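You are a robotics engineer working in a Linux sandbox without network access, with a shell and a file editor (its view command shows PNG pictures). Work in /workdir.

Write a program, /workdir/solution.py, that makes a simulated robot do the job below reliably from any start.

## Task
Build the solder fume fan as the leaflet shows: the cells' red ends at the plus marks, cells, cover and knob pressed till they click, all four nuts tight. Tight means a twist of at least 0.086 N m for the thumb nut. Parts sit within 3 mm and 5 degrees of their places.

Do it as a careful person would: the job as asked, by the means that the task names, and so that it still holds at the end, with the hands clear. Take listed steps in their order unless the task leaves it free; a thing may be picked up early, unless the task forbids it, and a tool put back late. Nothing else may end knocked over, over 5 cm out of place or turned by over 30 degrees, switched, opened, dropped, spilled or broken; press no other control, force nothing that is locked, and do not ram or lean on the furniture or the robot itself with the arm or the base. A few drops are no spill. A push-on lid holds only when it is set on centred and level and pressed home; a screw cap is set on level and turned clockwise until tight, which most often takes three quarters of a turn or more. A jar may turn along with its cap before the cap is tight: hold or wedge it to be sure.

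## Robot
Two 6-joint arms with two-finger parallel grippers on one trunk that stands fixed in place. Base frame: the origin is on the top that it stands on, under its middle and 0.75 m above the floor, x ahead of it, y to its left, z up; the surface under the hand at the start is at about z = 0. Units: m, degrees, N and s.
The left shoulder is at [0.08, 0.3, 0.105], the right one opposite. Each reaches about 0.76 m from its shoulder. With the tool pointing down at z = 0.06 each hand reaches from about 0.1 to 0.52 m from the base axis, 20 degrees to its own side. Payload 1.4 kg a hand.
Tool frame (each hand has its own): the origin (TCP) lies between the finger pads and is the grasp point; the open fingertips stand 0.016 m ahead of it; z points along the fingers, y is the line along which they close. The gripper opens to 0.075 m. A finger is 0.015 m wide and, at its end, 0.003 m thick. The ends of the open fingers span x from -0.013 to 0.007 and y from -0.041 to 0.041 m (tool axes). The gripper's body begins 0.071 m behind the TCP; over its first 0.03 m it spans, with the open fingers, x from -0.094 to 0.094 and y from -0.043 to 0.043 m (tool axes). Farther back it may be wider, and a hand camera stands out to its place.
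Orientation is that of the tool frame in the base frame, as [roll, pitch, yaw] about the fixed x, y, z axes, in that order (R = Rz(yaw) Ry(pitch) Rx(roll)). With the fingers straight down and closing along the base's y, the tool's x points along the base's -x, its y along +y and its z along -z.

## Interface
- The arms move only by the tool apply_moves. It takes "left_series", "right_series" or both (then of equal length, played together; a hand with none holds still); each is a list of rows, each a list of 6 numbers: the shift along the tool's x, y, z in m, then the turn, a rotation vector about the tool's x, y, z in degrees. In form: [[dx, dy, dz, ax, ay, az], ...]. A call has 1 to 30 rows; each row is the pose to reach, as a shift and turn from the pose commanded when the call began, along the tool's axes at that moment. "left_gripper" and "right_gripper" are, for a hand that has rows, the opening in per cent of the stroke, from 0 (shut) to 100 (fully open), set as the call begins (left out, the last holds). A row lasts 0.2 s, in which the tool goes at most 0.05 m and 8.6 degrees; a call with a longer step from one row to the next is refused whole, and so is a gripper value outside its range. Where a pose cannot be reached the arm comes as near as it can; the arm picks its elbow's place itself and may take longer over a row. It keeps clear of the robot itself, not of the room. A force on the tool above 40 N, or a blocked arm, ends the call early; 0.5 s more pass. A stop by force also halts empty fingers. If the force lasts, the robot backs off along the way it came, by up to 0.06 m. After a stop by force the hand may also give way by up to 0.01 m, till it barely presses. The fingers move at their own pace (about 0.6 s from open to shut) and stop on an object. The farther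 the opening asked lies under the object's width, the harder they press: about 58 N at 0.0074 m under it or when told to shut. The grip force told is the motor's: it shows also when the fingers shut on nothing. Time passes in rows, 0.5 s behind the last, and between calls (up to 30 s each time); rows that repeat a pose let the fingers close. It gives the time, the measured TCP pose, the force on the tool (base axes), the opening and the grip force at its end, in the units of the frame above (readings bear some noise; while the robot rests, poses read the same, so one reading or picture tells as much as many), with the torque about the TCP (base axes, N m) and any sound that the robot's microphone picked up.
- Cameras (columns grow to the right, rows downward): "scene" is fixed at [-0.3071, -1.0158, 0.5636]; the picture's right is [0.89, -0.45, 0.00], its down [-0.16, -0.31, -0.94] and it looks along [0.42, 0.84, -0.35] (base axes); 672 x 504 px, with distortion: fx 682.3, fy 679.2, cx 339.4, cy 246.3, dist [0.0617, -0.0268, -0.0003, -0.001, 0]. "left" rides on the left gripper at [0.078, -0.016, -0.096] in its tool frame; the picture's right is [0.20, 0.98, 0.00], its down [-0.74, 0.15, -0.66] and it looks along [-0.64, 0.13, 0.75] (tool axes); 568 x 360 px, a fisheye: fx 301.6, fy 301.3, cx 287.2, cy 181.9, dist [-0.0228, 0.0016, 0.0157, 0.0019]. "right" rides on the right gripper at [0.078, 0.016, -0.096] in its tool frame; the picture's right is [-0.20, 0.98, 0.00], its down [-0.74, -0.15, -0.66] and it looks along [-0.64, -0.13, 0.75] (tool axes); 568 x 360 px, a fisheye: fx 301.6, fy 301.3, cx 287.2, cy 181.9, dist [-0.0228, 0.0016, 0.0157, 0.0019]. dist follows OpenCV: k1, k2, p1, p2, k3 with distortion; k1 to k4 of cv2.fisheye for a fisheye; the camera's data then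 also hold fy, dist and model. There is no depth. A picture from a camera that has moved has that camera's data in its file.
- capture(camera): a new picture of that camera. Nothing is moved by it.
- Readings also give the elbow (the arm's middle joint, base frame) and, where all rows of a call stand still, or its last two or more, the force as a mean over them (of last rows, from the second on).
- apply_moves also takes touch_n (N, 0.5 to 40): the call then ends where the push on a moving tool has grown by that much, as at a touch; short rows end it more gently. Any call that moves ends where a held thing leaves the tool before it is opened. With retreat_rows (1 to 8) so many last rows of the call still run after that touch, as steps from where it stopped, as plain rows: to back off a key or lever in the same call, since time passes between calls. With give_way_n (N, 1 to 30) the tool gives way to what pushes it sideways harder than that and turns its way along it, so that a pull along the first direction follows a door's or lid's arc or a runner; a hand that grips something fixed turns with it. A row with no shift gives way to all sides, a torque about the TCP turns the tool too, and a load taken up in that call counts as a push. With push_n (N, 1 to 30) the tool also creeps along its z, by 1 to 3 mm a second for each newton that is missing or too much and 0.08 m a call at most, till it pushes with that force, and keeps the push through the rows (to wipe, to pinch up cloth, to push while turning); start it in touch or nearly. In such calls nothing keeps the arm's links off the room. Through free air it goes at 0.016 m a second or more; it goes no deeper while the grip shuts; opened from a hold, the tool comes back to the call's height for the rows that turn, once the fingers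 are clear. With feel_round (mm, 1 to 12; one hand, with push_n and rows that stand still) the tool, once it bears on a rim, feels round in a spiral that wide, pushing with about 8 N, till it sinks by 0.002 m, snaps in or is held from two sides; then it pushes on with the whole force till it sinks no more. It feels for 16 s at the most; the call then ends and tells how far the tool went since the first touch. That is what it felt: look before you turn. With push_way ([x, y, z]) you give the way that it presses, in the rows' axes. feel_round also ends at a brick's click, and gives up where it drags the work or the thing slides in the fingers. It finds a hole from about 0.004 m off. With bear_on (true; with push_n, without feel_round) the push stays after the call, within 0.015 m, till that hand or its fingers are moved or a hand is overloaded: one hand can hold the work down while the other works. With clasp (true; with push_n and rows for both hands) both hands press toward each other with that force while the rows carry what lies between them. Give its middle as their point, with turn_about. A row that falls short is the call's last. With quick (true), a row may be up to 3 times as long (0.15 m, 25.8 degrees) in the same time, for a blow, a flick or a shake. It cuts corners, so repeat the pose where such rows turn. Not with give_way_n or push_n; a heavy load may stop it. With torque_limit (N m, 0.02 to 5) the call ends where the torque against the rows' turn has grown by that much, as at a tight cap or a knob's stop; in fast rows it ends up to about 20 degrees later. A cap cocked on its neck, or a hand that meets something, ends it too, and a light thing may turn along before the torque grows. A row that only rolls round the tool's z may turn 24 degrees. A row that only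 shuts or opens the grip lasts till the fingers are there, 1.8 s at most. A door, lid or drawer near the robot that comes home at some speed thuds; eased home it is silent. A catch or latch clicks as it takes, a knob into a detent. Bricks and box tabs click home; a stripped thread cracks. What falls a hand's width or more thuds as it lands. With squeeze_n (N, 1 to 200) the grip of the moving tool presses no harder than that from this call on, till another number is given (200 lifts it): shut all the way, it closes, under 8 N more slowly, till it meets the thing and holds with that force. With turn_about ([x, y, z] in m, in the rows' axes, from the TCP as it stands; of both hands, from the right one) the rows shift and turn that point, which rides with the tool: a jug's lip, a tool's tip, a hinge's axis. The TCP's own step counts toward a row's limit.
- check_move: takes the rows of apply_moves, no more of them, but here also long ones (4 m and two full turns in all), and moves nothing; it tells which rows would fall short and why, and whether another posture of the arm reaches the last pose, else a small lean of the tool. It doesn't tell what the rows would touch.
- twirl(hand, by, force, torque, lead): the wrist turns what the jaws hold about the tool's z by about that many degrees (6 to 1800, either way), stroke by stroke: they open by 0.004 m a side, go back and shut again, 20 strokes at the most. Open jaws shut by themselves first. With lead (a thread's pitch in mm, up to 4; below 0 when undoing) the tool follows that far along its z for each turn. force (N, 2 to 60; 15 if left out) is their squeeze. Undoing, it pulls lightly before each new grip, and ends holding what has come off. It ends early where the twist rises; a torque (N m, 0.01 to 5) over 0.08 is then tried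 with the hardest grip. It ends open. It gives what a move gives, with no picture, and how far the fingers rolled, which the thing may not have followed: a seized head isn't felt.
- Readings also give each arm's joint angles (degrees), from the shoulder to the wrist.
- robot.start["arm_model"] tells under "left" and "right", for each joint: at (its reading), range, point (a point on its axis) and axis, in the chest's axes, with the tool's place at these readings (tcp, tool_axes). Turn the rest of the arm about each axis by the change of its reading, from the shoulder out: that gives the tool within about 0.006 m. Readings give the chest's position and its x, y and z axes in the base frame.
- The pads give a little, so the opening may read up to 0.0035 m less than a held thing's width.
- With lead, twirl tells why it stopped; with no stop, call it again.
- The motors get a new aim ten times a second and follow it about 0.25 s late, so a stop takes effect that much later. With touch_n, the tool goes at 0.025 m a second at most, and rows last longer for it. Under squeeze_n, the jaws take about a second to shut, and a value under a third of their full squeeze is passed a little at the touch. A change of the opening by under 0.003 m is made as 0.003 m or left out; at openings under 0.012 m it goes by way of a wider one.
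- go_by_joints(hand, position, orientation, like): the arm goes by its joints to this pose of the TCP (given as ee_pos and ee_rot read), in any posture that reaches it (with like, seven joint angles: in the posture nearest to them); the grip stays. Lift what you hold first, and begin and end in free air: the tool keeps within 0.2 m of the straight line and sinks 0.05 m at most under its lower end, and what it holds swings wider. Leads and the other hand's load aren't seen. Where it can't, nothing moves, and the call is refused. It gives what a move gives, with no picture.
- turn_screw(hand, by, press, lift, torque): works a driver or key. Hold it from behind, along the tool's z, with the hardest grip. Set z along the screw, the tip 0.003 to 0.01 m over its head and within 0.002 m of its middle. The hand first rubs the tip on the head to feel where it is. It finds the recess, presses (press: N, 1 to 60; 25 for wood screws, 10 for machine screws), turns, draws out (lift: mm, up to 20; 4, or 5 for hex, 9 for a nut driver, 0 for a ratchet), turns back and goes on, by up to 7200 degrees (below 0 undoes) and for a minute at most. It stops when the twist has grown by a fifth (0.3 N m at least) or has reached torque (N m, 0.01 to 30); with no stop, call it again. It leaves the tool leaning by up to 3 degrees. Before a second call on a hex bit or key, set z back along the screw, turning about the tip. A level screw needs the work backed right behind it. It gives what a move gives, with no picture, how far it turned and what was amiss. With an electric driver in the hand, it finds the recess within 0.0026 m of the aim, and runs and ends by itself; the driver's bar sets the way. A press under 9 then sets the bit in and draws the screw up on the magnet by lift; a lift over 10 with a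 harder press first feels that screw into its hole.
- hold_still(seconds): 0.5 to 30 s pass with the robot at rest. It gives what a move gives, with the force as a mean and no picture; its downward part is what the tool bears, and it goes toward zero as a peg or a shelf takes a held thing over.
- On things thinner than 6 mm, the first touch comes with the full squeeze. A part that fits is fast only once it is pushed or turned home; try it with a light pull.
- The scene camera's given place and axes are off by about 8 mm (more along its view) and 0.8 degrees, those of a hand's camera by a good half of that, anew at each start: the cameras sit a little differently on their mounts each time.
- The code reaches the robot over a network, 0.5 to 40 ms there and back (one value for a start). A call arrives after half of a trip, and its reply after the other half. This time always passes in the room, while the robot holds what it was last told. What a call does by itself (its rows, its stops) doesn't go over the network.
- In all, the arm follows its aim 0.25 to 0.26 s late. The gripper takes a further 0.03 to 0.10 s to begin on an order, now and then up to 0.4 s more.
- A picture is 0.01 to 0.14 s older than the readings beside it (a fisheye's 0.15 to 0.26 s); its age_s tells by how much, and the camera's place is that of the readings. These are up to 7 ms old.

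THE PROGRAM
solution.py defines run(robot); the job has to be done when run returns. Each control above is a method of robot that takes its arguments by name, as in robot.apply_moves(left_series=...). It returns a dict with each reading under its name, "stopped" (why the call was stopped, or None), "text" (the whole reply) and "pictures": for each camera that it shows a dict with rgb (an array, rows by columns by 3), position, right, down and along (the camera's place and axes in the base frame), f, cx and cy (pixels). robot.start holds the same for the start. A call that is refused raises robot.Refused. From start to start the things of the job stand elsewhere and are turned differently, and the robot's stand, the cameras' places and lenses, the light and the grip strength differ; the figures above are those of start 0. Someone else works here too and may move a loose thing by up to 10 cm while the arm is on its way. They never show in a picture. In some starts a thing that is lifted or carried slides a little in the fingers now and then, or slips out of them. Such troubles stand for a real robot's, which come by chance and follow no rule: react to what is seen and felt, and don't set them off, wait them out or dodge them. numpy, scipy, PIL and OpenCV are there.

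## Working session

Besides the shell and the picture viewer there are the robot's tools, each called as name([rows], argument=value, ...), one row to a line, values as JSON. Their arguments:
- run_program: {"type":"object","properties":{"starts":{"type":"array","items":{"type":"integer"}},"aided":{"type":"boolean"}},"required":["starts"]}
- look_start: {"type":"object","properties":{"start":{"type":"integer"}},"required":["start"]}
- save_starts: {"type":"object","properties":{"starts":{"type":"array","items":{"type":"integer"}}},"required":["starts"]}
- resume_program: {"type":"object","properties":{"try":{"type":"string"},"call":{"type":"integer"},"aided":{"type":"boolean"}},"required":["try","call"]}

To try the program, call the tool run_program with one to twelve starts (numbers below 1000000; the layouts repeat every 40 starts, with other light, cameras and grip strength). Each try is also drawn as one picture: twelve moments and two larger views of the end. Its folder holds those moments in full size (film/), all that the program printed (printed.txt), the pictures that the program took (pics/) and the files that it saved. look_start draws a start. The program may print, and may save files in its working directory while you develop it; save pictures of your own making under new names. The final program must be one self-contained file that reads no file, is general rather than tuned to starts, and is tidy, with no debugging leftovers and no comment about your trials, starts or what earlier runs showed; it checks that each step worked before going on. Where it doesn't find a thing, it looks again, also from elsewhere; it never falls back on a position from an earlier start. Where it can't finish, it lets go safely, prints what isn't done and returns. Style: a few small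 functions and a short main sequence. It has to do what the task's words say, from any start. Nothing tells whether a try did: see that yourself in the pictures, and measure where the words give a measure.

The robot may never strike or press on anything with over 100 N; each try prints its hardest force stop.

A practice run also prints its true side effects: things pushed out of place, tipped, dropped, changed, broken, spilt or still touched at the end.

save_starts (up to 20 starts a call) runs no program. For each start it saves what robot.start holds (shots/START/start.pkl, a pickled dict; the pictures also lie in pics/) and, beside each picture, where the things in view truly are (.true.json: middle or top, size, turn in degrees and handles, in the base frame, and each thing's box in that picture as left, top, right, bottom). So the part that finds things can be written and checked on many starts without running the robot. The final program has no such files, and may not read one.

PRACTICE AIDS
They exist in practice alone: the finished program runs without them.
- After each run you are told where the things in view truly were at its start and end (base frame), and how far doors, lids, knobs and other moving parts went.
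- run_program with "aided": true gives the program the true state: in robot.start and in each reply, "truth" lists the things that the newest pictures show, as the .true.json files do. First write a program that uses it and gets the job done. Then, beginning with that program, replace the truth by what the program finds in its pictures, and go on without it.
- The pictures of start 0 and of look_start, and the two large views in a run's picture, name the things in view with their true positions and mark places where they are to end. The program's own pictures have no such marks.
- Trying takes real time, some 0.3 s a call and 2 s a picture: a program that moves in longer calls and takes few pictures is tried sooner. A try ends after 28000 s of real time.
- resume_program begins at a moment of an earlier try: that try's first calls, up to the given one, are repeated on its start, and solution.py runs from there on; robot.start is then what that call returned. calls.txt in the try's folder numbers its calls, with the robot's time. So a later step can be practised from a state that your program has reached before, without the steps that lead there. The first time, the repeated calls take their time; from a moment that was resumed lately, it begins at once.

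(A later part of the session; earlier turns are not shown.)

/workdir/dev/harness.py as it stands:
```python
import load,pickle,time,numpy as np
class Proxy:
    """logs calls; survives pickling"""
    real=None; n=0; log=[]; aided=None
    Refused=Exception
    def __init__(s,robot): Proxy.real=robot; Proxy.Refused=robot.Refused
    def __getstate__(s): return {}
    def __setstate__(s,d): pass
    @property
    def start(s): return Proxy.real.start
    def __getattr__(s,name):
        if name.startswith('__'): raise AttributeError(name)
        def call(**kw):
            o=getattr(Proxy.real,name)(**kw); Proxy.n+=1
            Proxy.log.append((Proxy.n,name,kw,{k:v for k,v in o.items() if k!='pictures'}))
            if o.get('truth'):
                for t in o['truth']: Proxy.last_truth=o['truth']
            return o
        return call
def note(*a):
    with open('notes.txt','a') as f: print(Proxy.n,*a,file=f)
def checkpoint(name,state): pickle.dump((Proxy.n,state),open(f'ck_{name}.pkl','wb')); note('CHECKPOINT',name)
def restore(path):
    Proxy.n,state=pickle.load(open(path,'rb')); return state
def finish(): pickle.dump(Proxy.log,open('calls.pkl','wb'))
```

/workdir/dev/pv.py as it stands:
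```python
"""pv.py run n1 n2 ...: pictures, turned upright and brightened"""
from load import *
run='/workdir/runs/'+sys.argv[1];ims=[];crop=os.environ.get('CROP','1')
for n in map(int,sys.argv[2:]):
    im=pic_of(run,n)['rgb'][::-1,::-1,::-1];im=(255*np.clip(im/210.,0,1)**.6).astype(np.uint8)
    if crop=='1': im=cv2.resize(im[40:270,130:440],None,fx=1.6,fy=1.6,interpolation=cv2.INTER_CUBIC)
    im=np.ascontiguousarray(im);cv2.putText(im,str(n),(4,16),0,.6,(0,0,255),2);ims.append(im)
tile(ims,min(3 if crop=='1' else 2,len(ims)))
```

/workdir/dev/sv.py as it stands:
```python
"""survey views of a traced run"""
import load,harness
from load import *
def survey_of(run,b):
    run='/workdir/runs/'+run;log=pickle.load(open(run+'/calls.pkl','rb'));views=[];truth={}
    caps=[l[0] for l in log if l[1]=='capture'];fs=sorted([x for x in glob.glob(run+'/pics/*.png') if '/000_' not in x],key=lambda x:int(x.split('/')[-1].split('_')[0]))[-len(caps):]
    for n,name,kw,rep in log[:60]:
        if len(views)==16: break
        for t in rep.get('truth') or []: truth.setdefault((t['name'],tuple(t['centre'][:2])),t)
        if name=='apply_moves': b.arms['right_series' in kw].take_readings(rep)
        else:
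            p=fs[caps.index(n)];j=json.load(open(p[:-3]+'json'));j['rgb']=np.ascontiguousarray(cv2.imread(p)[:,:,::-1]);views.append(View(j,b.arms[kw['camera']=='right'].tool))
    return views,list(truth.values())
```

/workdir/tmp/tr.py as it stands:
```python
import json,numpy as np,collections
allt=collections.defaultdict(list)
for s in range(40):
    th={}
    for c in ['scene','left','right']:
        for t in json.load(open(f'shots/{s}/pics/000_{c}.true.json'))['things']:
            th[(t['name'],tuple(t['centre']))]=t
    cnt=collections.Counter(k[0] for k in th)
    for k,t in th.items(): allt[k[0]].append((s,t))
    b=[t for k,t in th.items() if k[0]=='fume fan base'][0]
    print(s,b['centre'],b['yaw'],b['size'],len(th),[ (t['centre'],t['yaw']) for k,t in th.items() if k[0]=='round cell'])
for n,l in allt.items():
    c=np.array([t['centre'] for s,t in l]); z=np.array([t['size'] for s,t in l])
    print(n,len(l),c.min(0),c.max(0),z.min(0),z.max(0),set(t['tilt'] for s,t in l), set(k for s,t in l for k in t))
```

```bash
cd /workdir; cat dev/nt.sh; cat dev/tr.py; ls runs | tail -15; dev/nt.sh 035_start30 200 300 200
```

```text
#!/bin/bash
# nt.sh run from to
awk -v a=$2 -v b=$3 '$1>=a && $1<=b' /workdir/runs/$1/notes.txt | sed 's/; the commanded pose is now the measured one//; s/base \([0-9./]*\) at\[[^]]*\][-0-9]*/b\1/; s/ t0  */ /; s/  */ /g' | cut -c1-${4:-170}
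"""tracing wrapper"""
import load,harness,traceback,resource
from load import *
from harness import Proxy
cv2.setNumThreads(1)
OUT=['notes.txt']
def note(*a):
    t=Proxy.log[-1][3].get('t',0) if Proxy.log else 0
    with open(OUT[0],'a') as f: print('%d t%.0f'%(Proxy.n,t or 0),*a,file=f)
def tw(v): return '[%s|%s]'%(' '.join('%.1f'%x for x in v[:3]*1e3),' '.join('%.1f'%x for x in np.degrees(v[3:])))
def wrap(owner,name,after=None,before=None):
    f=getattr(owner,name)
    def g(*a,**k):
        if before: before(*a,**k)
        r=f(*a,**k)
        if after: after(r,*a,**k)
        return r
    g.__name__=name;setattr(owner,name,g)
def callers():
    return [f for f in traceback.walk_stack(None) if '/dev/' not in f[0].f_code.co_filename]
def rel(bench,t):
    if t.parent is None: return 'at%s%.0f'%((t.T[:3,3]*1e3).round(1),yaw_of(t.T))
    if t.parent is bench.base: return 'on%s y%.0f t%.1f'%((t.local[:3,3]*1e3).round(1),yaw_of(t.local),tilt_of(t.local))
    return 'in'+tw(bench.belief.x[t.block])
def a_sight(r,bench,arm,doubts):
    fr=[f for f,_ in callers() if f.f_code.co_name not in('require','sight','<listcomp>')][0];L=fr.f_locals
    s=' '.join('%s %.2f/%d %s'%(t.kind,*bench.view.scores.get(t,(-1,0)),rel(bench,t)) for t in dict.fromkeys([x for x in [bench.held(arm)] if x]+list(doubts)))
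    note(' ',fr.f_code.co_name,arm.side[0],'f%.2f'%bench.view.scores[arm.tool][0],s,'LOST' if r else '','miss'+tw(twist_between(arm.tool.T,L['thing'].T@L['G']))+' trim'+tw(L['trim']).split('|')[0] if 'G' in L and 'trim' in L else 'lastmiss'+tw(L['miss']) if 'miss' in L else '')
def a_send(r,arm,aims,gap=None,**o):
    rep=Proxy.log[-1][3];F=np.array(rep[arm.side+'_ft_force'])
    if rep.get('heard') or rep['stopped'] or np.linalg.norm(F)>14: note('   heard',rep.get('heard'),'F',F)
    if gap is not None and len(aims)<7: note('   grip %.1f -> %.1f %.0fN'%(gap*1e3,arm.tool.gap*1e3,arm.squeeze))
def a_choose(r,bench,parts,step):
    thing,arm,G,ideal=r;T=thing.T@G
    note(' choose',arm.side,rel(bench,thing),'lean %.0f'%((180-tilt_of(G))*-np.sign(G[2,0])),'head %.0f'%((yaw_of(T)+360)%360-180),'tilt %.0f'%np.degrees(np.arcsin(G[2,1]))*int(abs(G[2,1])>.01),'cost %.1f'%Planner(bench,thing).cost(arm,T,open_gap(thing.kind),head_room(thing.kind)),'ideal %.1f'%ideal)
def a_stroke(r,w): note('   stroke angle %.0f by %.0f h %.2f'%(w.angle,r[0],w.height()*1e3),Proxy.log[-1][3]['stopped'] and 'STOP',Proxy.log[-1][3][w.arm.side+'_torque'])
def a_bear(r,arm,T,point,force): note('   bear %d z %.1f tilt %.1f'%(force,(arm.tool.T-T)[2,3]*1e3,np.degrees(np.linalg.norm(twist_between(T,arm.tool.T)[3:5]))),Proxy.log[-1][3][arm.side+'_ft_force'],Proxy.log[-1][3][arm.side+'_torque'])
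def a_move(r,f,*h,**k):
    if h[-1]<f.step.entry: note('   move %.1f h %.1f'%(h[-1]*1e3,f.height()*1e3),Proxy.log[-1][3][f.arm.side+'_ft_force'],'gap %.1f'%(f.arm.tool.gap*1e3))
STATE={}
def b_step(bench,step,steps):
    STATE.update(bench=bench,steps=steps);note('STEP',steps.index(step),step.kind,'cpu %.0f rss %d'%(time.process_time(),resource.getrusage(0).ru_maxrss/1e3))
    if STATE.get('live'):
        pickle.dump((Proxy.n,bench,steps),open('ck_%d%s.pkl'%(steps.index(step),'b'*step.done),'wb'));harness.finish()
def a_stock(r,bench,views): note('stock',' '.join('%s:%s'%(t.kind,rel(bench,t) if t.known else 'MISSING') for t in (*bench.things,bench.case)))
def said(*a):
    e=sys.exception();note('!!',*a,'@'+','.join(x.name for x in traceback.extract_tb(e.__traceback__)[1:] if x.name!='g') if e else '');print(Proxy.n,*a)
def install():
    wrap(Bench,'sight',a_sight);wrap(Arm,'send',a_send);wrap(load,'choose_grip',a_choose);wrap(Wrench,'stroke',a_stroke);wrap(Fitting,'move',a_move);wrap(Arm,'bear_down',a_bear);wrap(Bench,'inspect',lambda r,b,t,p,a,h:note('  inspect',(a[:3,3]*1e3).round(),'h%.0f'%h,r))
    wrap(load,'carry_out',before=b_step);wrap(Bench,'take_stock',a_stock);load.print=said
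    wrap(Bench,'find',lambda r,b,t:note(' found',t.kind,rel(b,t)),lambda b,t:note(' find',t.kind));wrap(load,'put_aside',before=lambda b,a,t,s:note(' aside',t.kind))
def go(robot,main=None):
    install();STATE['live']=True;open('src.txt','w').write(os.environ.get('SRC',''))
    pickle.dump({k:v for k,v in robot.start.items() if k!='pictures'},open('start.pkl','wb'))
    try: (main or load.run)(Proxy(robot))
    except Exception: note('CRASH',traceback.format_exc());raise
    finally: harness.finish()
034_start30
034_start31
034_start63
035_start0
035_start1
035_start2
035_start23
035_start30
035_start32
035_start33
035_start34
035_start35
035_start36
035_start38
035_start39
200 t333 grip 17.8 -> 18.0 0N
202 finish r f0.60 b0.82/365 spacer 0.88/36 on[ 17. -17.5 15.9] y75 t0.6 
202 STEP 7 spacer cpu 58 rss 294
202 find spacer
215 inspect [190. 38. 0.] h122 True
215 found spacer at[192.7 34.8 -0. ]-0
215 choose right at[192.7 34.8 -0. ]-0 lean -20 head 120 cost 22.0 ideal 0.8
218 approach r f0.94 spacer 0.61/8 at[193.4 32.5 0. ]-0 miss[7.1 -14.9 -38.3|-2.4 1.1 -0.0] trim[0.0 0.0 -1.0
220 approach r f0.84 spacer 0.98/6 at[192.9 32.3 0. ]-0 miss[1.7 -4.2 -11.0|-0.3 0.3 -0.1] trim[0.2 -0.4 -0.9
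222 approach r f0.87 spacer 0.88/4 at[192.9 32.4 0. ]-0 miss[1.7 -3.8 -10.8|-1.6 0.6 -0.3] trim[1.1 -2.6 -7.2
224 approach r f0.88 spacer 0.94/7 at[192.8 32.4 0. ]-0 miss[1.7 -3.7 -11.0|-1.5 0.6 -0.3] trim[1.0 -2.8 -7.2
226 approach r f0.92 spacer 0.89/6 at[192.8 32.5 0. ]-0 miss[1.7 -3.4 -10.7|-2.3 0.9 -0.5] trim[1.9 -5.0 -8.0
228 approach r f0.89 spacer 0.92/7 at[192.8 32.5 0. ]-0 miss[1.5 -3.4 -11.0|-1.9 0.8 -0.6] trim[1.6 -4.8 -8.0
230 approach r f0.92 spacer 0.75/4 at[193. 32.5 0. ]0 miss[1.6 -3.3 -10.6|-2.3 1.1 -0.6] trim[2.6 -6.9 -8.0
232 approach r f0.91 spacer 0.62/6 at[192.7 32.4 0. ]0 miss[1.2 -3.2 -11.2|-2.1 1.1 -0.8] trim[2.2 -6.6 -8.0
234 approach r f0.95 spacer 0.69/5 at[192.7 32.3 0. ]0 miss[1.1 -3.3 -10.7|-2.7 1.2 -0.8] trim[2.8 -8.0 -8.0
234 !! Setback: the fingers did not get down round the spacer. @try_step,mount,pick,approach
234 choose right at[192.7 32.3 0. ]0 lean 0 head 135 cost 36.7 ideal 0.8
237 approach r f0.98 spacer 0.00/0 at[192.7 32.3 0. ]0 LOST miss[0.7 -0.0 -39.3|-0.2 0.1 0.2] trim[0.0 0.0 -1.0
237 !! Setback: the spacer is not where it should be. @try_step,mount,pick,approach,require
237 find spacer
239 t404 grip 75.0 -> 74.9 0N
240 inspect [193. 32. 0.] h140 False
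245 inspect [190. 40. 0.] h121 False
245 found spacer at[190.1 39.6 -0. ]-0
245 choose right at[190.1 39.6 -0. ]-0 lean 0 head 120 cost 18.1 ideal 0.8
248 approach r f0.95 spacer 1.00/3 at[191.9 34.5 0. ]0 miss[0.8 -5.5 -38.5|-0.2 0.0 -0.1] trim[0.0 0.0 -1.0
250 approach r f0.96 spacer 0.00/0 at[191.9 34.5 0. ]0 LOST miss[1.7 -2.4 -14.4|-0.3 0.1 -0.1] trim[0.3 -1.3 -3.0
250 !! Setback: the spacer is not where it should be. @try_step,mount,pick,approach,require
250 find spacer
254 inspect [192. 35. 0.] h210 True
254 found spacer at[193.2 31.7 0. ]0
254 choose left at[193.2 31.7 0. ]0 lean 30 head -45 cost 24.8 ideal 0.8
257 approach l f0.96 spacer 0.00/0 at[193.2 31.7 0. ]0 LOST miss[0.2 2.5 -40.9|0.7 0.4 0.1] trim[0.0 0.0 -1.0
257 !! Setback: the spacer is not where it should be. @try_step,mount,pick,approach,require
257 find spacer
260 inspect [193. 32. 0.] h280 False
267 inspect [412. 306. 0.] h7 False
270 inspect [434. 322. 0.] h9 False
282 inspect [188. 40. 0.] h128 True
282 found spacer at[191. 36.4 -0. ]-0
282 choose right at[191. 36.4 -0. ]-0 lean -28 head 128 tilt -20 cost 30.4 ideal 0.8
285 approach r f0.93 spacer 1.00/8 at[193.1 35. 0. ]-0 miss[21.0 -2.1 -38.3|-0.1 -0.1 0.1] trim[0.0 0.0 -1.0
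287 approach r f0.83 spacer 0.00/0 at[193.1 35. 0. ]-0 LOST miss[7.3 -1.1 -11.1|-0.2 -0.1 0.0] trim[0.5 -0.5 -1.1
287 !! Setback: the spacer is not where it should be. @try_step,mount,pick,approach,require
287 find spacer
291 inspect [193. 35. 0.] h350 False
297 inspect [186. 40. 0.] h129 True
297 found spacer at[190. 36.8 -0. ]-0
297 choose right at[190. 36.8 -0. ]-0 lean -30 head 135 cost 52.8 ideal 0.8
300 approach r f0.92 spacer 0.00/0 at[192.2 34.2 0. ]-0 miss[17.9 -18.8 -39.1|-4.2 1.6 -0.3] trim[0.0 0.0 -1.0
```

```bash
cd /workdir; ls runs/035_start30 | head -30; dev/nt.sh 035_start30 0 200 260 | grep -E "stock|choose|find|found|!!|STEP" | cut -c1-900; python dev/pv.py 035_start30 215 218 220 234
```

```text
calls.pkl
calls.txt
ck_0.pkl
ck_1.pkl
ck_2.pkl
ck_3.pkl
ck_4.pkl
ck_5.pkl
ck_6.pkl
ck_7.pkl
film
film.png
notes.txt
pics
printed.txt
solution.py
src.txt
start.pkl
36 t53 stock base:at[239.1 -43.9 0.2]94 trunk:at[-2.9 -1.1 0. ]2 cover:at[ 447.5 -139.2 -0.1]168 fan:at[468.6 54.4 -0.1]2 frame:at[466.7 -41.1 0. ]13 guard:at[378.2 53.4 12.9]4 cell:at[351.8 150.5 13.9]-86 cell:at[390.1 152.6 13.9]94 filter:at[ 63.9 -129.2 -0.
36 t53 STEP 0 cell cpu 40 rss 294
36 t53 choose left at[390.1 152.6 13.9]94 lean 0 head -86 cost 0.4 ideal 0.4
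58 STEP 1 cell cpu 41 rss 294
58 choose left at[351.7 150.4 14. ]-86 lean 0 head 94 cost 2.7 ideal 1.0
81 STEP 2 cover cpu 43 rss 294
81 choose right at[ 447.6 -139. 0. ]168 lean 10 head -12 cost 0.7 ideal 1.6
106 STEP 3 knob cpu 44 rss 294
106 choose right at[341.4 -71.9 -0.3]4 lean 0 head 19 cost 0.3 ideal 1.7
130 STEP 4 spacer cpu 46 rss 294
130 choose right at[212. 70.2 0.1]0 lean 0 head 75 cost 0.4 ideal 0.8
153 STEP 5 spacer cpu 51 rss 294
153 choose right at[407. -34.5 -0. ]2 lean 0 head 92 cost 0.9 ideal 1.1
176 STEP 6 spacer cpu 55 rss 294
176 choose right at[258.4 144.2 0. ]-3 lean 0 head -33 cost 1.6 ideal 5.0
```

View /workdir/tmp/a.png

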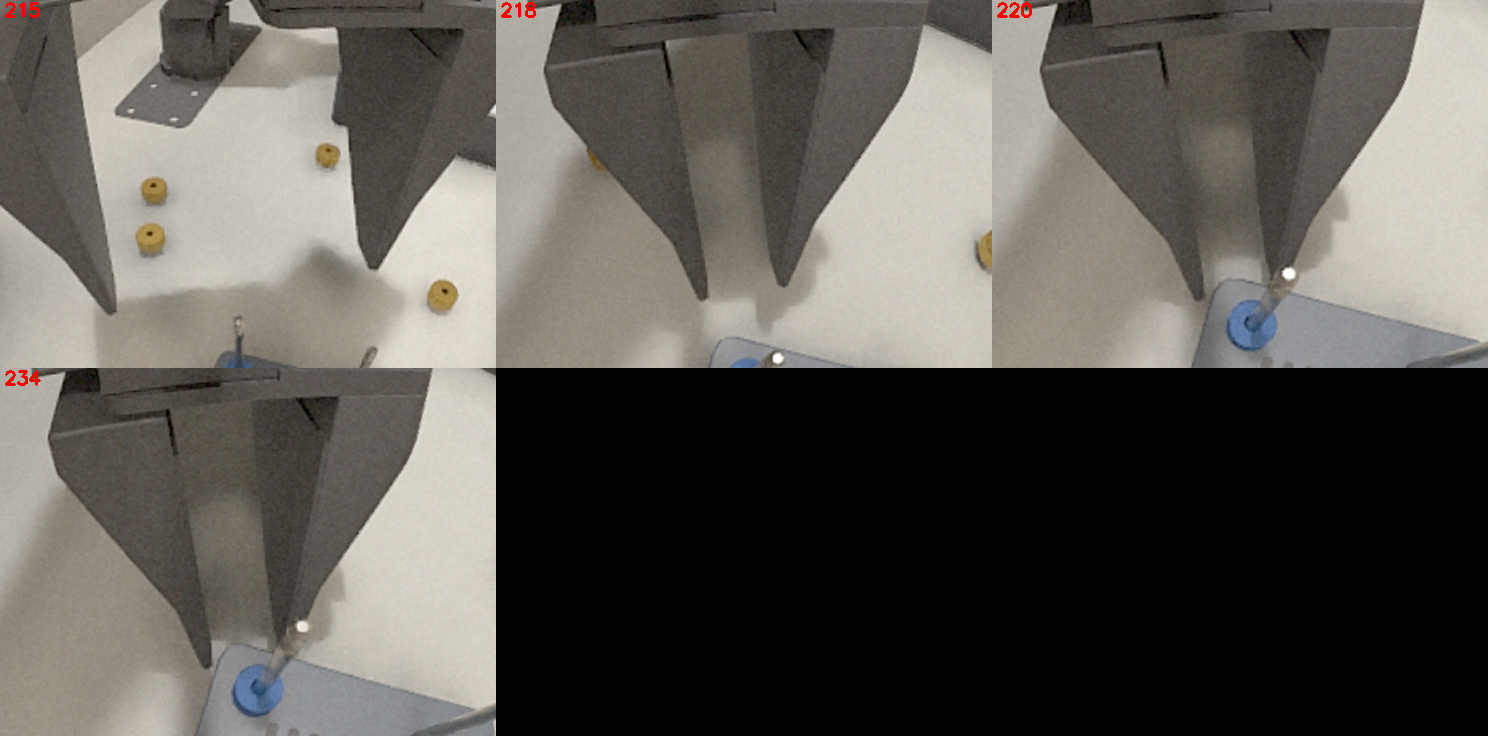

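```bash
cd /workdir; dev/nt.sh 034_start30 30 200 200 | head -60; echo; dev/nt.sh 035_start30 300 500 140 | grep -v approach
```

```text
36 t53 stock base:at[238.4 -43.8 0.2]94 trunk:at[-3.4 -1.1 0. ]2 cover:at[ 446.8 -139.1 -0.1]168 fan:at[468. 54.5 -0.1]2 frame:at[466. -41. 0.]13 guard:at[377.6 53.5 12.9]4 cell:at[351.2 150.6 13.9]-8
36 t53 hard [(1000.0, 'spacer'), (np.float64(1.8), 'nut'), (np.float64(1.7), 'fan'), (np.float64(1.6), 'frame')]
36 t53 FETCH spacer
36 t53 find spacer
36 t53 !! Setback: a pose is out of reach. @try_step,find,lookouts,eased
36 t53 find spacer
36 t53 !! Setback: a pose is out of reach. @try_step,find,lookouts,eased
36 t53 find spacer
44 inspect [398. 300. 0.] h65 s0 False
47 inspect [412. 348. 0.] h65 s0 False
56 inspect [426. 300. 0.] h6 s0 False
91 inspect [ 378. -272. 0.] h-107 s0 False
104 !! Setback: no spacer was found. @try_step
104 find spacer
110 inspect [416. 324. 0.] h65 s30 False
131 inspect [398. 296. 0.] h59 s30 False
144 inspect [404. 346. 0.] h74 s30 False
161 inspect [428. 302. 0.] h3 s30 False
170 !! Setback: no spacer was found. @try_step
170 find spacer
179 inspect [396. 298. 0.] h66 s0 False
182 inspect [412. 348. 0.] h67 s0 False
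187 inspect [424. 300. 0.] h5 s0 False
200 inspect [400. 326. 0.] h84 s0 False

308 find spacer
311 inspect [191. 34. 0.] h420 False
317 inspect [410. 336. 0.] h82 False
320 inspect [414. 372. 0.] h82 False
327 inspect [394. 302. 0.] h66 False
335 inspect [206. 46. 0.] h79 False
367 inspect [ 376. -266. 0.] h-101 True
367 found spacer at[ 374.5 -270.7 0. ]0
367 choose right at[ 374.5 -270.7 0. ]0 lean 10 head -75 cost 7.6 ideal 0.8
370 find spacer
373 inspect [ 374. -271. 0.] h490 False
381 inspect [ 376. -268. 0.] h-106 True
381 found spacer at[ 375. -269. 0.]0
381 choose right at[ 375. -269. 0.]0 lean 10 head -105 cost 9.7 ideal 0.8
386 find spacer
389 inspect [ 375. -270. 0.] h560 False
416 inspect [436. 358. 0.] h54 False
419 inspect [418. 328. 0.] h53 False
434 inspect [412. 294. 0.] h-37 False
441 inspect [390. 330. 0.] h106 False
441 !! Setback: no spacer was found. @try_step
441 !! Giving up: the spacer could not be fitted. @carry_out
443 t810 !! Not done: spacer, fan, frame, filter, guard, nut, nut, nut, nut. 
```

```bash
cd /workdir; dev/nt.sh 035_start33 425 450 200; echo; dev/nt.sh 035_start39 325 356 200; echo; dev/nt.sh 035_start34 168 190 200; cat dev/rp.py; cat dev/rq.py
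```

```text
426 tighten l f0.76 b0.81/58 
427 t706 grip 0.0 -> 15.7 54N
428 t713 heard None F [-0.8 2. -0.8]
428 t713 stroke angle -127 by 202 h 0.27 STOP [0.01, 0.15, 0.01]
430 tighten l f0.80 b0.82/59 
431 t719 grip 0.0 -> 16.0 54N
432 t720 heard None F [ 1. -1. 0.]
432 t720 stroke angle 71 by 2 h 0.00 STOP [0.03, 0.06, -0.09]
433 t721 grip 29.0 -> 29.1 0N
434 t723 STEP 13 nut cpu 85 rss 297
434 t723 choose right at[188.3 139.6 0. ]2 lean 10 head 92 cost 0.4 ideal 0.6
438 t742 !! Setback: no way leads to a pose. @try_step,mount,pick,approach,bring,park,travel
438 t742 choose left at[188.3 139.6 0. ]2 lean 0 head -103 cost 0.6 ideal 0.6
440 approach l f0.87 nut 0.00/0 at[188.3 140. 0. ]2 miss[-2.0 -0.8 -38.4|-0.3 -0.3 -0.6] trim[0.0 0.0 -1.0
442 approach l f0.50 nut 0.52/48 at[187.7 140.1 0. ]2 miss[-1.6 -0.2 -10.4|-0.2 -0.2 -0.3] trim[-0.7 -0.1 0.1
444 approach l f0.35 nut 0.61/48 at[187.9 139.8 0. ]2 miss[-0.6 -2.0 1.2|-0.0 -0.2 -0.3] trim[-1.2 -1.2 0.9
446 approach l f0.34 nut 0.55/48 at[188.1 139.6 0. ]2 miss[-0.0 -2.1 1.1|-0.0 -0.2 -0.4] trim[-1.3 -2.2 1.6
447 t761 grip 0.0 -> 15.7 54N
448 pick l f0.38 nut 0.00/0 in[-0.5 -0.0 -0.2|-0.0 -1.6 -0.0] 

326 enter l f0.94 guard 0.72/360 in[0.3 0.0 -0.3|-0.0 0.1 0.1] b0.83/64 
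328 enter l f0.96 guard 0.81/363 in[0.4 0.0 -0.3|-0.0 0.1 0.1] b0.84/57 
329 t530 move 4.0 h 5.7 [-0.3, 0.0, 1.3] gap 58.6
330 t532 move -4.0 h 0.5 [2.0, -3.2, 3.2] gap 58.6
331 t533 move -1.5 h 0.7 [0.6, -0.3, 1.7] gap 58.6
332 t534 grip 65.0 -> 64.8 0N
334 finish l f0.97 b0.82/74 guard 0.82/342 on[42.5 8.5 61.6] y0 t0.1 
334 STEP 12 nut cpu 70 rss 294
334 choose right at[-36.7 115.2 -0.2]-3 lean 0 head 162 cost 0.8 ideal 0.5
341 t580 !! Setback: no way leads to a pose. @try_step,mount,pick,approach,bring,travel
341 t580 choose left at[-36.7 115.2 -0.2]-3 lean 0 head -138 cost 0.8 ideal 0.5
348 t619 !! Setback: no way leads to a pose. @try_step,mount,pick,approach,bring,travel
348 t619 choose right at[-36.7 115.2 -0.2]-3 lean 0 head 27 cost 0.9 ideal 0.5
351 approach r f1.00 nut 0.00/0 at[-36.9 115.3 -0.2]-3 miss[-1.7 -0.9 -41.5|0.1 0.1 0.2] trim[0.0 0.0 -1.0
353 approach r f0.94 nut 0.52/48 at[-36.8 115.5 -0.2]-3 miss[-1.7 0.0 -13.4|-0.2 0.0 0.8] trim[-1.3 -0.1 -1.4
355 approach r f0.76 nut 0.47/49 at[-36.6 115.9 -0.2]-2 miss[-1.2 0.4 -0.4|0.2 0.1 1.1] trim[-2.1 -0.0 -1.7
356 t646 grip 0.0 -> 15.7 58N

171 approach l f0.91 spacer 0.94/44 at[ 36.7 -86.3 0. ]-0 miss[-1.1 0.3 -38.1|0.2 0.2 -0.3] trim[0.0 0.0 -1.0
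173 approach l f0.66 spacer 0.83/48 at[ 36.8 -86.3 0.1]-0 miss[-0.8 1.2 -12.2|0.3 0.1 -0.3] trim[-0.5 0.7 -1.9
175 approach l f0.58 spacer 0.87/49 at[ 36.8 -86.2 0.1]-0 miss[-0.7 0.4 -0.8|0.4 0.1 -0.3] trim[-0.8 0.8 -2.3
176 t321 grip 9.2 -> 10.6 9N
177 pick l f0.59 spacer 0.47/31 in[0.0 0.0 0.0|0.0 0.0 0.0] LOST 
177 !! Setback: the spacer does not show between the fingers. @try_step,mount,pick
178 t322 grip 18.6 -> 18.6 0N
178 t322 choose left at[ 178.3 -131.9 0.1]-2 lean 0 head -17 cost 0.6 ideal 1.4
181 approach l f0.89 spacer 0.00/0 at[ 178.3 -131.9 0.1]-2 LOST miss[-0.6 0.5 -39.1|0.4 0.0 -0.2] trim[0.0 0.0 -1.0
181 !! Setback: the spacer is not where it should be. @try_step,mount,pick,approach,require
181 find spacer
185 inspect [ 178. -132. 0.] h70 True
185 found spacer at[162.1 -51.7 -0. ]0
185 choose left at[162.1 -51.7 -0. ]0 lean 0 head -75 cost 0.7 ideal 1.4
189 approach l f0.92 spacer 0.97/44 at[162.1 -51.8 0. ]0 miss[-0.2 0.5 -37.5|-0.1 -0.1 -0.3] trim[0.0 0.0 -1.0
"""rp.py run...: replays a run with its own snapshot and dumps the state before each look to tmp/dump/RUN.pkl"""
import sys,os,subprocess
if len(sys.argv)>2:
    import multiprocessing.pool as mp
    mp.ThreadPool(2).map(lambda r:subprocess.run([sys.executable,__file__,r]),sys.argv[1:]);sys.exit()
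RUN='/workdir/runs/'+sys.argv[1];os.environ['SRC']=open(RUN+'/src.txt').read()
import load,tr
from load import *
from harness import Proxy
log=pickle.load(open(RUN+'/calls.pkl','rb'))
caps=[l[0] for l in log if l[1]=='capture']
fs=sorted([x for x in glob.glob(RUN+'/pics/*.png') if '/000_' not in x],key=lambda x:int(x.split('/')[-1].split('_')[0]))[-len(caps):]
def picture(n):
    p=fs[caps.index(n)];j=json.load(open(p[:-3]+'json'));j['rgb']=np.ascontiguousarray(cv2.imread(p)[:,:,::-1]);return j
class Done(BaseException): pass
class Replay:
    Refused=KeyError;start=pickle.load(open(RUN+'/start.pkl','rb'))
    def next(s,name):
        if Proxy.n>=len(log): raise Done
        l=log[Proxy.n];assert l[1]==name,(l[:2],name);return dict(l[3])
    def apply_moves(s,**k): return s.next('apply_moves')
    def capture(s,camera):
        o=s.next('capture');o['pictures']={camera:picture(Proxy.n+1)};return o
dumps={}
def state(bench):
    v,bench.view=bench.view,None;c,e=bench.clutter,bench.seen;bench.clutter=bench.seen=None;s=pickle.dumps(bench);bench.view,bench.clutter,bench.seen=v,c,e;return s
def before(bench,arm,doubts):
    fr=[f for f,_ in tr.callers() if f.f_code.co_name not in('require','sight','<listcomp>')][0];n=Proxy.n+1
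    dumps[n]=dict(bench=state(bench),side=arm.side,doubts={bench.things.index(t):v for t,v in doubts.items()},where=fr.f_code.co_name,kinds=[t.kind for t in doubts],pic=fs[caps.index(n)],truth=log[n-1][3].get('truth'))
tr.OUT[0]='/dev/null';tr.wrap(Bench,'sight',before=before);load.print=lambda *a:0
P=Proxy(Replay());cks=sorted(pickle.load(open(f,'rb'))[0:1]+(f,) for f in glob.glob(RUN+'/ck_*.pkl'))
for k,(n,f) in enumerate(cks):
    Proxy.n,bench,steps=pickle.load(open(f,'rb'))
    try: carry_out(bench,steps[int(os.path.basename(f)[3:-4].rstrip('b'))],steps)
    except (Done,Setback): pass
    except AssertionError as e: print(RUN,f,'diverged',e)
os.makedirs('/workdir/tmp/dump',exist_ok=True);pickle.dump(dumps,open('/workdir/tmp/dump/%s.pkl'%sys.argv[1],'wb'));print(RUN,len(dumps))
"""rq.py run: replays a fetch run and dumps the state at each inspection"""
import sys,os
RUN='/workdir/runs/'+sys.argv[1];os.environ['SRC']=open(RUN+'/src.txt').read()
import load,tr
from load import *
from harness import Proxy
log=pickle.load(open(RUN+'/calls.pkl','rb'))
caps=[l[0] for l in log if l[1]=='capture']
fs=sorted([x for x in glob.glob(RUN+'/pics/*.png') if '/000_' not in x],key=lambda x:int(x.split('/')[-1].split('_')[0]))[-len(caps):]
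def picture(n):
    p=fs[caps.index(n)];j=json.load(open(p[:-3]+'json'));j['rgb']=np.ascontiguousarray(cv2.imread(p)[:,:,::-1]);return j
class Done(BaseException): pass
class Replay:
    Refused=KeyError;start=pickle.load(open(RUN+'/start.pkl','rb'))
    def next(s,name):
        if Proxy.n>=len(log): raise Done
        l=log[Proxy.n];assert l[1]==name,(l[:2],name);return dict(l[3])
    def apply_moves(s,**k): return s.next('apply_moves')
    def capture(s,camera):
        o=s.next('capture');o['pictures']={camera:picture(Proxy.n+1)};return o
dumps=[]
def after(r,bench,arm,T): dumps.append((Proxy.n,[f.f_code.co_name for f,_ in tr.callers()][0],pickle.dumps(bench)))
tr.wrap(Bench,'look_from',after);P=Proxy(Replay());f=glob.glob(RUN+'/ck_f*.pkl')[0];Proxy.n,bench,steps=pickle.load(open(f,'rb'));t=bench.things[int(f.split('ck_f')[1][:-4])]
step=[s for s in steps if s.kind==t.kind][0]
for k in range(12):
    try: try_step(bench,step,[t])
    except Setback: pass
    except (Done,AssertionError): break
pickle.dump(dumps,open('/workdir/tmp/dump/q_%s.pkl'%sys.argv[1],'wb'));print(len(dumps))
```

```bash
cd /workdir; cat > dev/calls.py <<'E'
import sys,pickle,numpy as np
log=pickle.load(open('/workdir/runs/%s/calls.pkl'%sys.argv[1],'rb'))
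for l in log[int(sys.argv[2])-1:int(sys.argv[3])]:
    r=l[3];side='left' if 'left_series' in l[2] or l[2].get('camera')=='left' else 'right'
    print(l[0],l[1],side,len(l[2].get(side+'_series',[])),r.get('t'),r.get(side+'_ee_pos'),r.get(side+'_ee_rot'),r.get(side+'_joint angles'),{k:v for k,v in r.items() if 'reach' in k or k=='stopped' and v})
E
python dev/calls.py 035_start33 433 440; echo; python dev/calls.py 035_start39 334 351; dev/nt.sh 035_start30 366 390; python dev/pv.py 035_start30 367 370 381 384 386
```

```text
433 apply_moves left 4 721.3 [0.2472, 0.0971, 0.0832] [173.3, 2.7, -109.1] [38.8, 4.3, 0.0, 109.6, 73.3, 90.2, 109.9] {}
434 apply_moves left 5 722.8 [0.248, 0.097, 0.1069] [173.2, 2.7, -108.7] [38.7, 3.9, 0.0, 104.6, 78.8, 90.2, 110.2] {}
435 apply_moves left 2 729.2 [0.2486, 0.0976, 0.129] [173.0, 2.9, -108.3] [38.6, 3.8, 0.0, 99.7, 84.0, 90.2, 110.5] {}
436 apply_moves left 13 732.4 [0.2547, 0.358, 0.1595] [179.7, -5.7, -164.5] [-16.1, 0.0, 0.0, 98.1, 87.7, 90.4, -0.7] {'left hand out of reach, approached as far as the arm can': 'row 13 (row 13: joint 4 at its end (1 is at the shoulder); short by 0.003 m and 2.0 degrees)'}
437 apply_moves left 21 737.1 [0.2562, 0.359, 0.1592] [179.6, -5.9, -165.1] [-16.1, 0.5, 0.0, 97.7, 87.7, 90.5, -1.1] {'left hand out of reach, approached as far as the arm can': 'row 21 (row 21: joint 4 at its end (1 is at the shoulder); short by 0.003 m and 1.0 degrees)'}
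438 apply_moves left 20 741.7 [0.2575, 0.3584, 0.1578] [-179.9, -6.3, -165.5] [-16.1, 1.0, 0.0, 97.6, 87.7, 90.1, -1.6] {'left hand out of reach, approached as far as the arm can': 'row 20 (row 20: joint 4 at its end (1 is at the shoulder); short by 0.004 m and 1.0 degrees)'}
439 apply_moves left 23 752.7 [0.1878, 0.161, 0.0602] [-174.7, -5.1, 77.1] [57.0, -3.0, 0.0, 123.9, 66.5, 90.0, -45.6] {}
440 capture left 0 None None None None {}

334 capture left 0 None None None None {}
335 apply_moves left 4 545.4 [0.2172, 0.0169, 0.1366] [179.3, 10.8, 94.9] [62.1, 10.7, 0.0, 89.3, 69.7, 86.5, -22.6] {}
336 apply_moves left 18 549.5 [0.273, 0.3713, 0.1596] [178.4, 0.6, -161.4] [-17.5, -0.9, 0.0, 97.5, 82.8, 91.6, 1.1] {}
337 apply_moves right 30 555.4 [-0.051, 0.1269, 0.137] [-172.5, 6.7, -17.1] [108.8, 37.3, 0.0, 51.8, 80.9, 89.0, -53.6] {'right hand out of reach, approached as far as the arm can': "row 27 (row 27: the arm would meet the robot's body; short by 0.033 m and 2.0 degrees)"}
338 apply_moves right 30 562.0 [0.3246, -0.3043, 0.1599] [-179.5, 4.7, -162.0] [1.2, 3.7, 0.0, 92.2, 79.4, 89.1, -16.7] {}
339 apply_moves right 30 567.5 [-0.0502, 0.1288, 0.1306] [-173.0, 6.4, -16.5] [108.6, 38.0, 0.0, 52.1, 80.5, 88.9, -54.5] {'right hand out of reach, approached as far as the arm can': "row 25 (row 25: the arm would meet the robot's body; short by 0.003 m and 0.0 degrees)"}
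340 apply_moves right 30 574.0 [0.3243, -0.3174, 0.1622] [179.8, 4.8, -163.0] [-1.9, 3.9, 0.0, 91.4, 80.2, 88.3, -18.7] {}
341 apply_moves right 30 580.2 [-0.0519, 0.1282, 0.1375] [-172.4, 6.8, -16.8] [108.9, 37.5, 0.0, 51.4, 81.0, 89.0, -53.8] {'right hand out of reach, approached as far as the arm can': "row 28 (row 28: the arm would meet the robot's body; short by 0.036 m and 3.0 degrees)"}
342 apply_moves right 1 589.8 [-0.0514, 0.1288, 0.1411] [-171.3, 7.3, -16.7] [108.8, 36.3, 0.0, 52.7, 79.7, 89.2, -53.8] {}
343 apply_moves right 29 596.1 [0.2812, -0.3736, 0.1592] [179.3, 3.4, 165.9] [-18.3, -1.6, 0.0, 97.9, 80.4, 89.1, -4.2] {}
344 apply_moves left 28 600.6 [0.0173, 0.1228, 0.1425] [178.7, 1.4, 68.4] [106.0, -11.3, 0.0, 110.6, 79.2, 91.2, -5.6] {'left hand out of reach, approached as far as the arm can': "row 19 (row 19: the arm would meet the robot's body; short by 0.01 m and 3.0 degrees)"}
345 apply_moves left 30 607.1 [0.1744, 0.1149, 0.1488] [178.6, 1.2, 111.9] [60.7, -3.5, 0.0, 102.3, 79.8, 91.2, -7.4] {}
346 apply_moves left 14 608.8 [0.0458, 0.0867, 0.1409] [178.6, 1.0, 72.1] [97.0, -4.5, 0.0, 105.1, 78.1, 91.2, -10.9] {'left hand out of reach, approached as far as the arm can': "row 6 (row 6: the arm would meet the robot's body; short by 0.017 m and 5.0 degrees)"}
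347 apply_moves left 30 615.3 [0.2937, 0.2366, 0.1467] [178.8, -0.1, 111.1] [23.2, -1.0, 0.0, 100.7, 79.5, 90.9, -45.7] {}
348 apply_moves left 23 619.0 [0.0499, 0.0736, 0.1382] [178.1, 0.7, 46.0] [99.7, -3.9, 0.0, 105.3, 77.0, 91.2, -34.3] {'left hand out of reach, approached as far as the arm can': "row 16 (row 16: the arm would meet the robot's body; short by 0.034 m and 0.0 degrees)"}
349 apply_moves left 25 633.9 [0.2726, 0.3721, 0.1585] [178.4, 0.5, -161.6] [-17.7, -0.8, 0.0, 97.7, 82.6, 91.6, 0.7] {}
350 apply_moves right 28 640.0 [-0.0488, 0.1272, 0.0695] [175.5, -0.1, -152.6] [98.3, 38.1, 0.0, 66.5, 71.1, 88.4, 71.0] {}
351 capture right 0 None None None None {}
367 inspect [ 376. -266. 0.] h-101 True
367 found spacer at[ 374.5 -270.7 0. ]0
367 choose right at[ 374.5 -270.7 0. ]0 lean 10 head -75 cost 7.6 ideal 0.8
370 approach r f0.57 spacer 0.00/0 at[ 374.5 -270.7 0. ]0 LOST miss[0.4 -6.1 -38.7|-0.1 0.4 0.5] trim[0.0 0.0 -1.0
370 !! Setback: the spacer is not where it should be. @try_step,mount,pick,approach,require
370 find spacer
373 inspect [ 374. -271. 0.] h490 False
381 inspect [ 376. -268. 0.] h-106 True
381 found spacer at[ 375. -269. 0.]0
381 choose right at[ 375. -269. 0.]0 lean 10 head -105 cost 9.7 ideal 0.8
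384 approach r f0.42 spacer 0.68/43 at[ 374.6 -270. 0. ]-0 miss[-3.2 -7.7 -38.6|-0.1 0.3 -0.1] trim[0.0 0.0 -1.0
386 approach r f0.29 spacer 0.00/0 at[ 374.6 -270. 0. ]-0 LOST miss[-1.9 -3.9 -11.8|-0.2 0.5 -0.2] trim[-0.9 -0.9 -1.4
386 !! Setback: the spacer is not where it should be. @try_step,mount,pick,approach,require
386 find spacer
389 inspect [ 375. -270. 0.] h560 False
```

View /workdir/tmp/a.png

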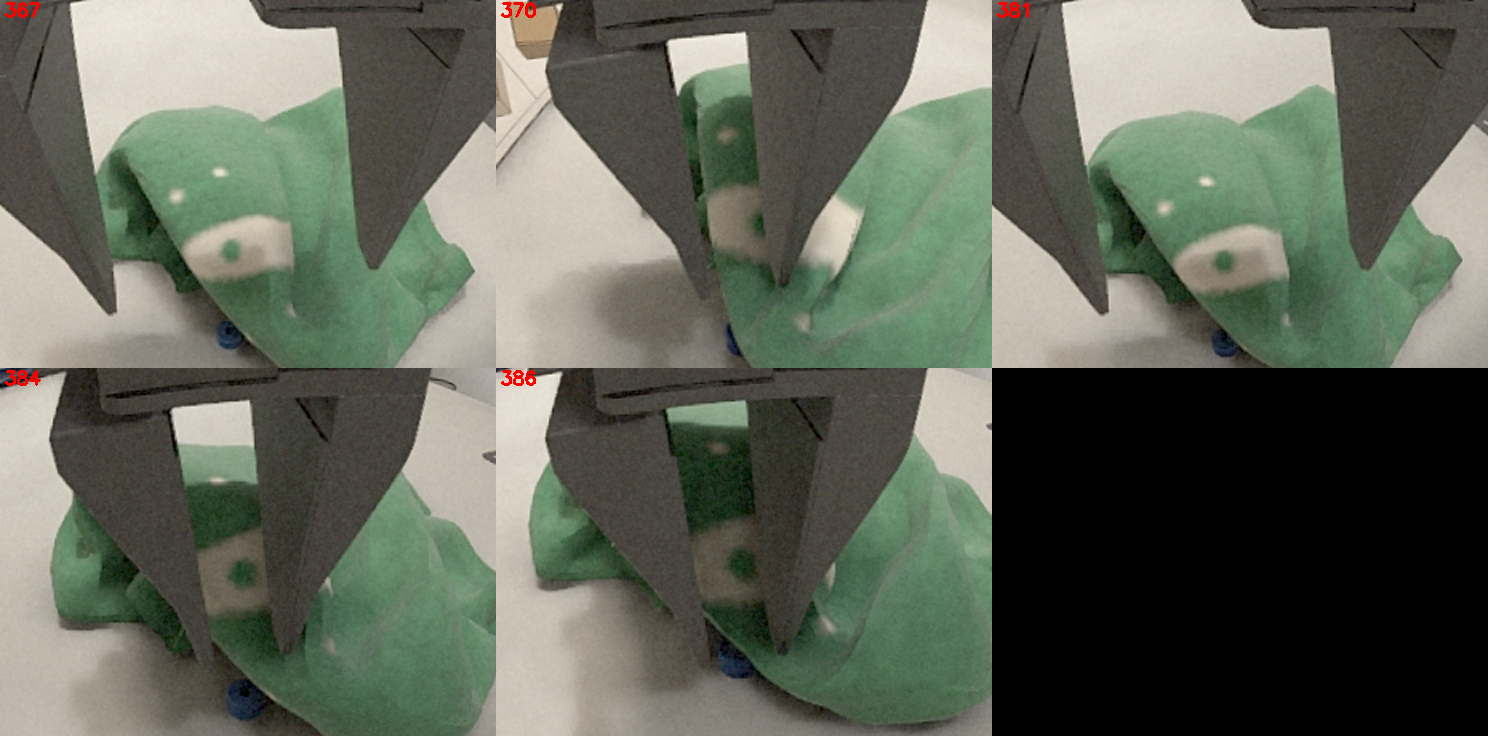

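```bash
cd /workdir; cat dev/ed.py; cat dev/t_stock2.py; ls tmp/sv | wc -l; cat dev/fetch.py
```

```text
def sub(path,a,b,n=1):
    path='/workdir/'+path
    s=open(path).read(); assert s.count(a)>=1,(path,a); assert n==0 or s.count(a)==n,(path,a,s.count(a)); open(path,'w').write(s.replace(a,b))
def cut(path,start,end,new):
    path='/workdir/'+path
    s=open(path).read(); assert s.count(start)==1,(start,s.count(start)); a=s.index(start); b=s.index(end,a+1) if end else len(s); open(path,'w').write(s[:a]+new+s[b:])
from sv import *
def one(run):
    st=pickle.load(open('/workdir/runs/%s/start.pkl'%run,'rb'));R=type('R',(),dict(start=st));b=Bench(R);views,tr=survey_of(run,b);t0=time.process_time()
    tr=truth_of(int(run.split('start')[1]),[t for t in tr])
    try: b.take_stock(views)
    except Setback as e: return f'{run} {e}'
    tb=[t for t in tr if kind_of(t)=='base'][0];W=true_pose(tb)@inverse(b.base.T);un=[];err=[]
    for t in b.things[2:]:
        if not t.known: un.append('MISSING '+t.kind);continue
        d=[np.linalg.norm((W@t.T-true_pose(x))[:3,3]) for x in tr if kind_of(x)==t.kind]
        if d and min(d)<.03: err.append((round(min(d)*1e3,1),t.kind))
        elif t.kind!='knob': un.append(f'?{t.kind}{t.T[:2,3]}')
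    return '%s %.0fs far %.3f %s %s'%(run,time.process_time()-t0,b.far,max(err),un)
import multiprocessing as mp
cv2.setNumThreads(1)
with mp.Pool(2) as p:
    for r in p.imap(one,sys.argv[1:]): print(r,flush=True)
16
"""dev main: fetches the hardest parts and puts them aside"""
import load,tr
from load import *
def main(robot):
    bench,steps=Bench(robot),leaflet();bench.take_stock(bench.survey())
    def hardness(t): return 1e3 if not t.known else min(c for c,_ in Planner(bench,t).ratings(t.T,open_gap(t.kind),head_room(t.kind)).values())
    ranked=sorted([(hardness(t),k) for k,t in enumerate(bench.things) if k>1],reverse=True);tr.note('hard',[(round(h,1),bench.things[k].kind) for h,k in ranked[:4]])
    class Lifted(Exception): pass
    def mount(bench,step,parts):
        step.part,arm,G,ideal=load.choose_grip(bench,parts,step);load.pick(bench,arm,step.part,G);raise Lifted
    load.mount=mount
    for h,k in [r for r in ranked[:3] if r[0]>2.5] or ranked[:1]:
        t=bench.things[k];step=[s for s in steps if s.kind==t.kind][0];patience=12;tr.note('FETCH',t.kind);pickle.dump((tr.Proxy.n,bench,steps),open('ck_f%d.pkl'%k,'wb'))
        while patience>0:
            try: load.try_step(bench,step,[t])
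            except Setback as s: load.print(f'Setback: {s}.');patience-=s.cost
            except Lifted: print('fetched',t.kind,round(h,1));break
        else: print('FAILED',t.kind)
        with contextlib.suppress(Setback): load.empty_hands(bench,step)
        step.part=None
    for arm in bench.arms: bench.park(arm)
```

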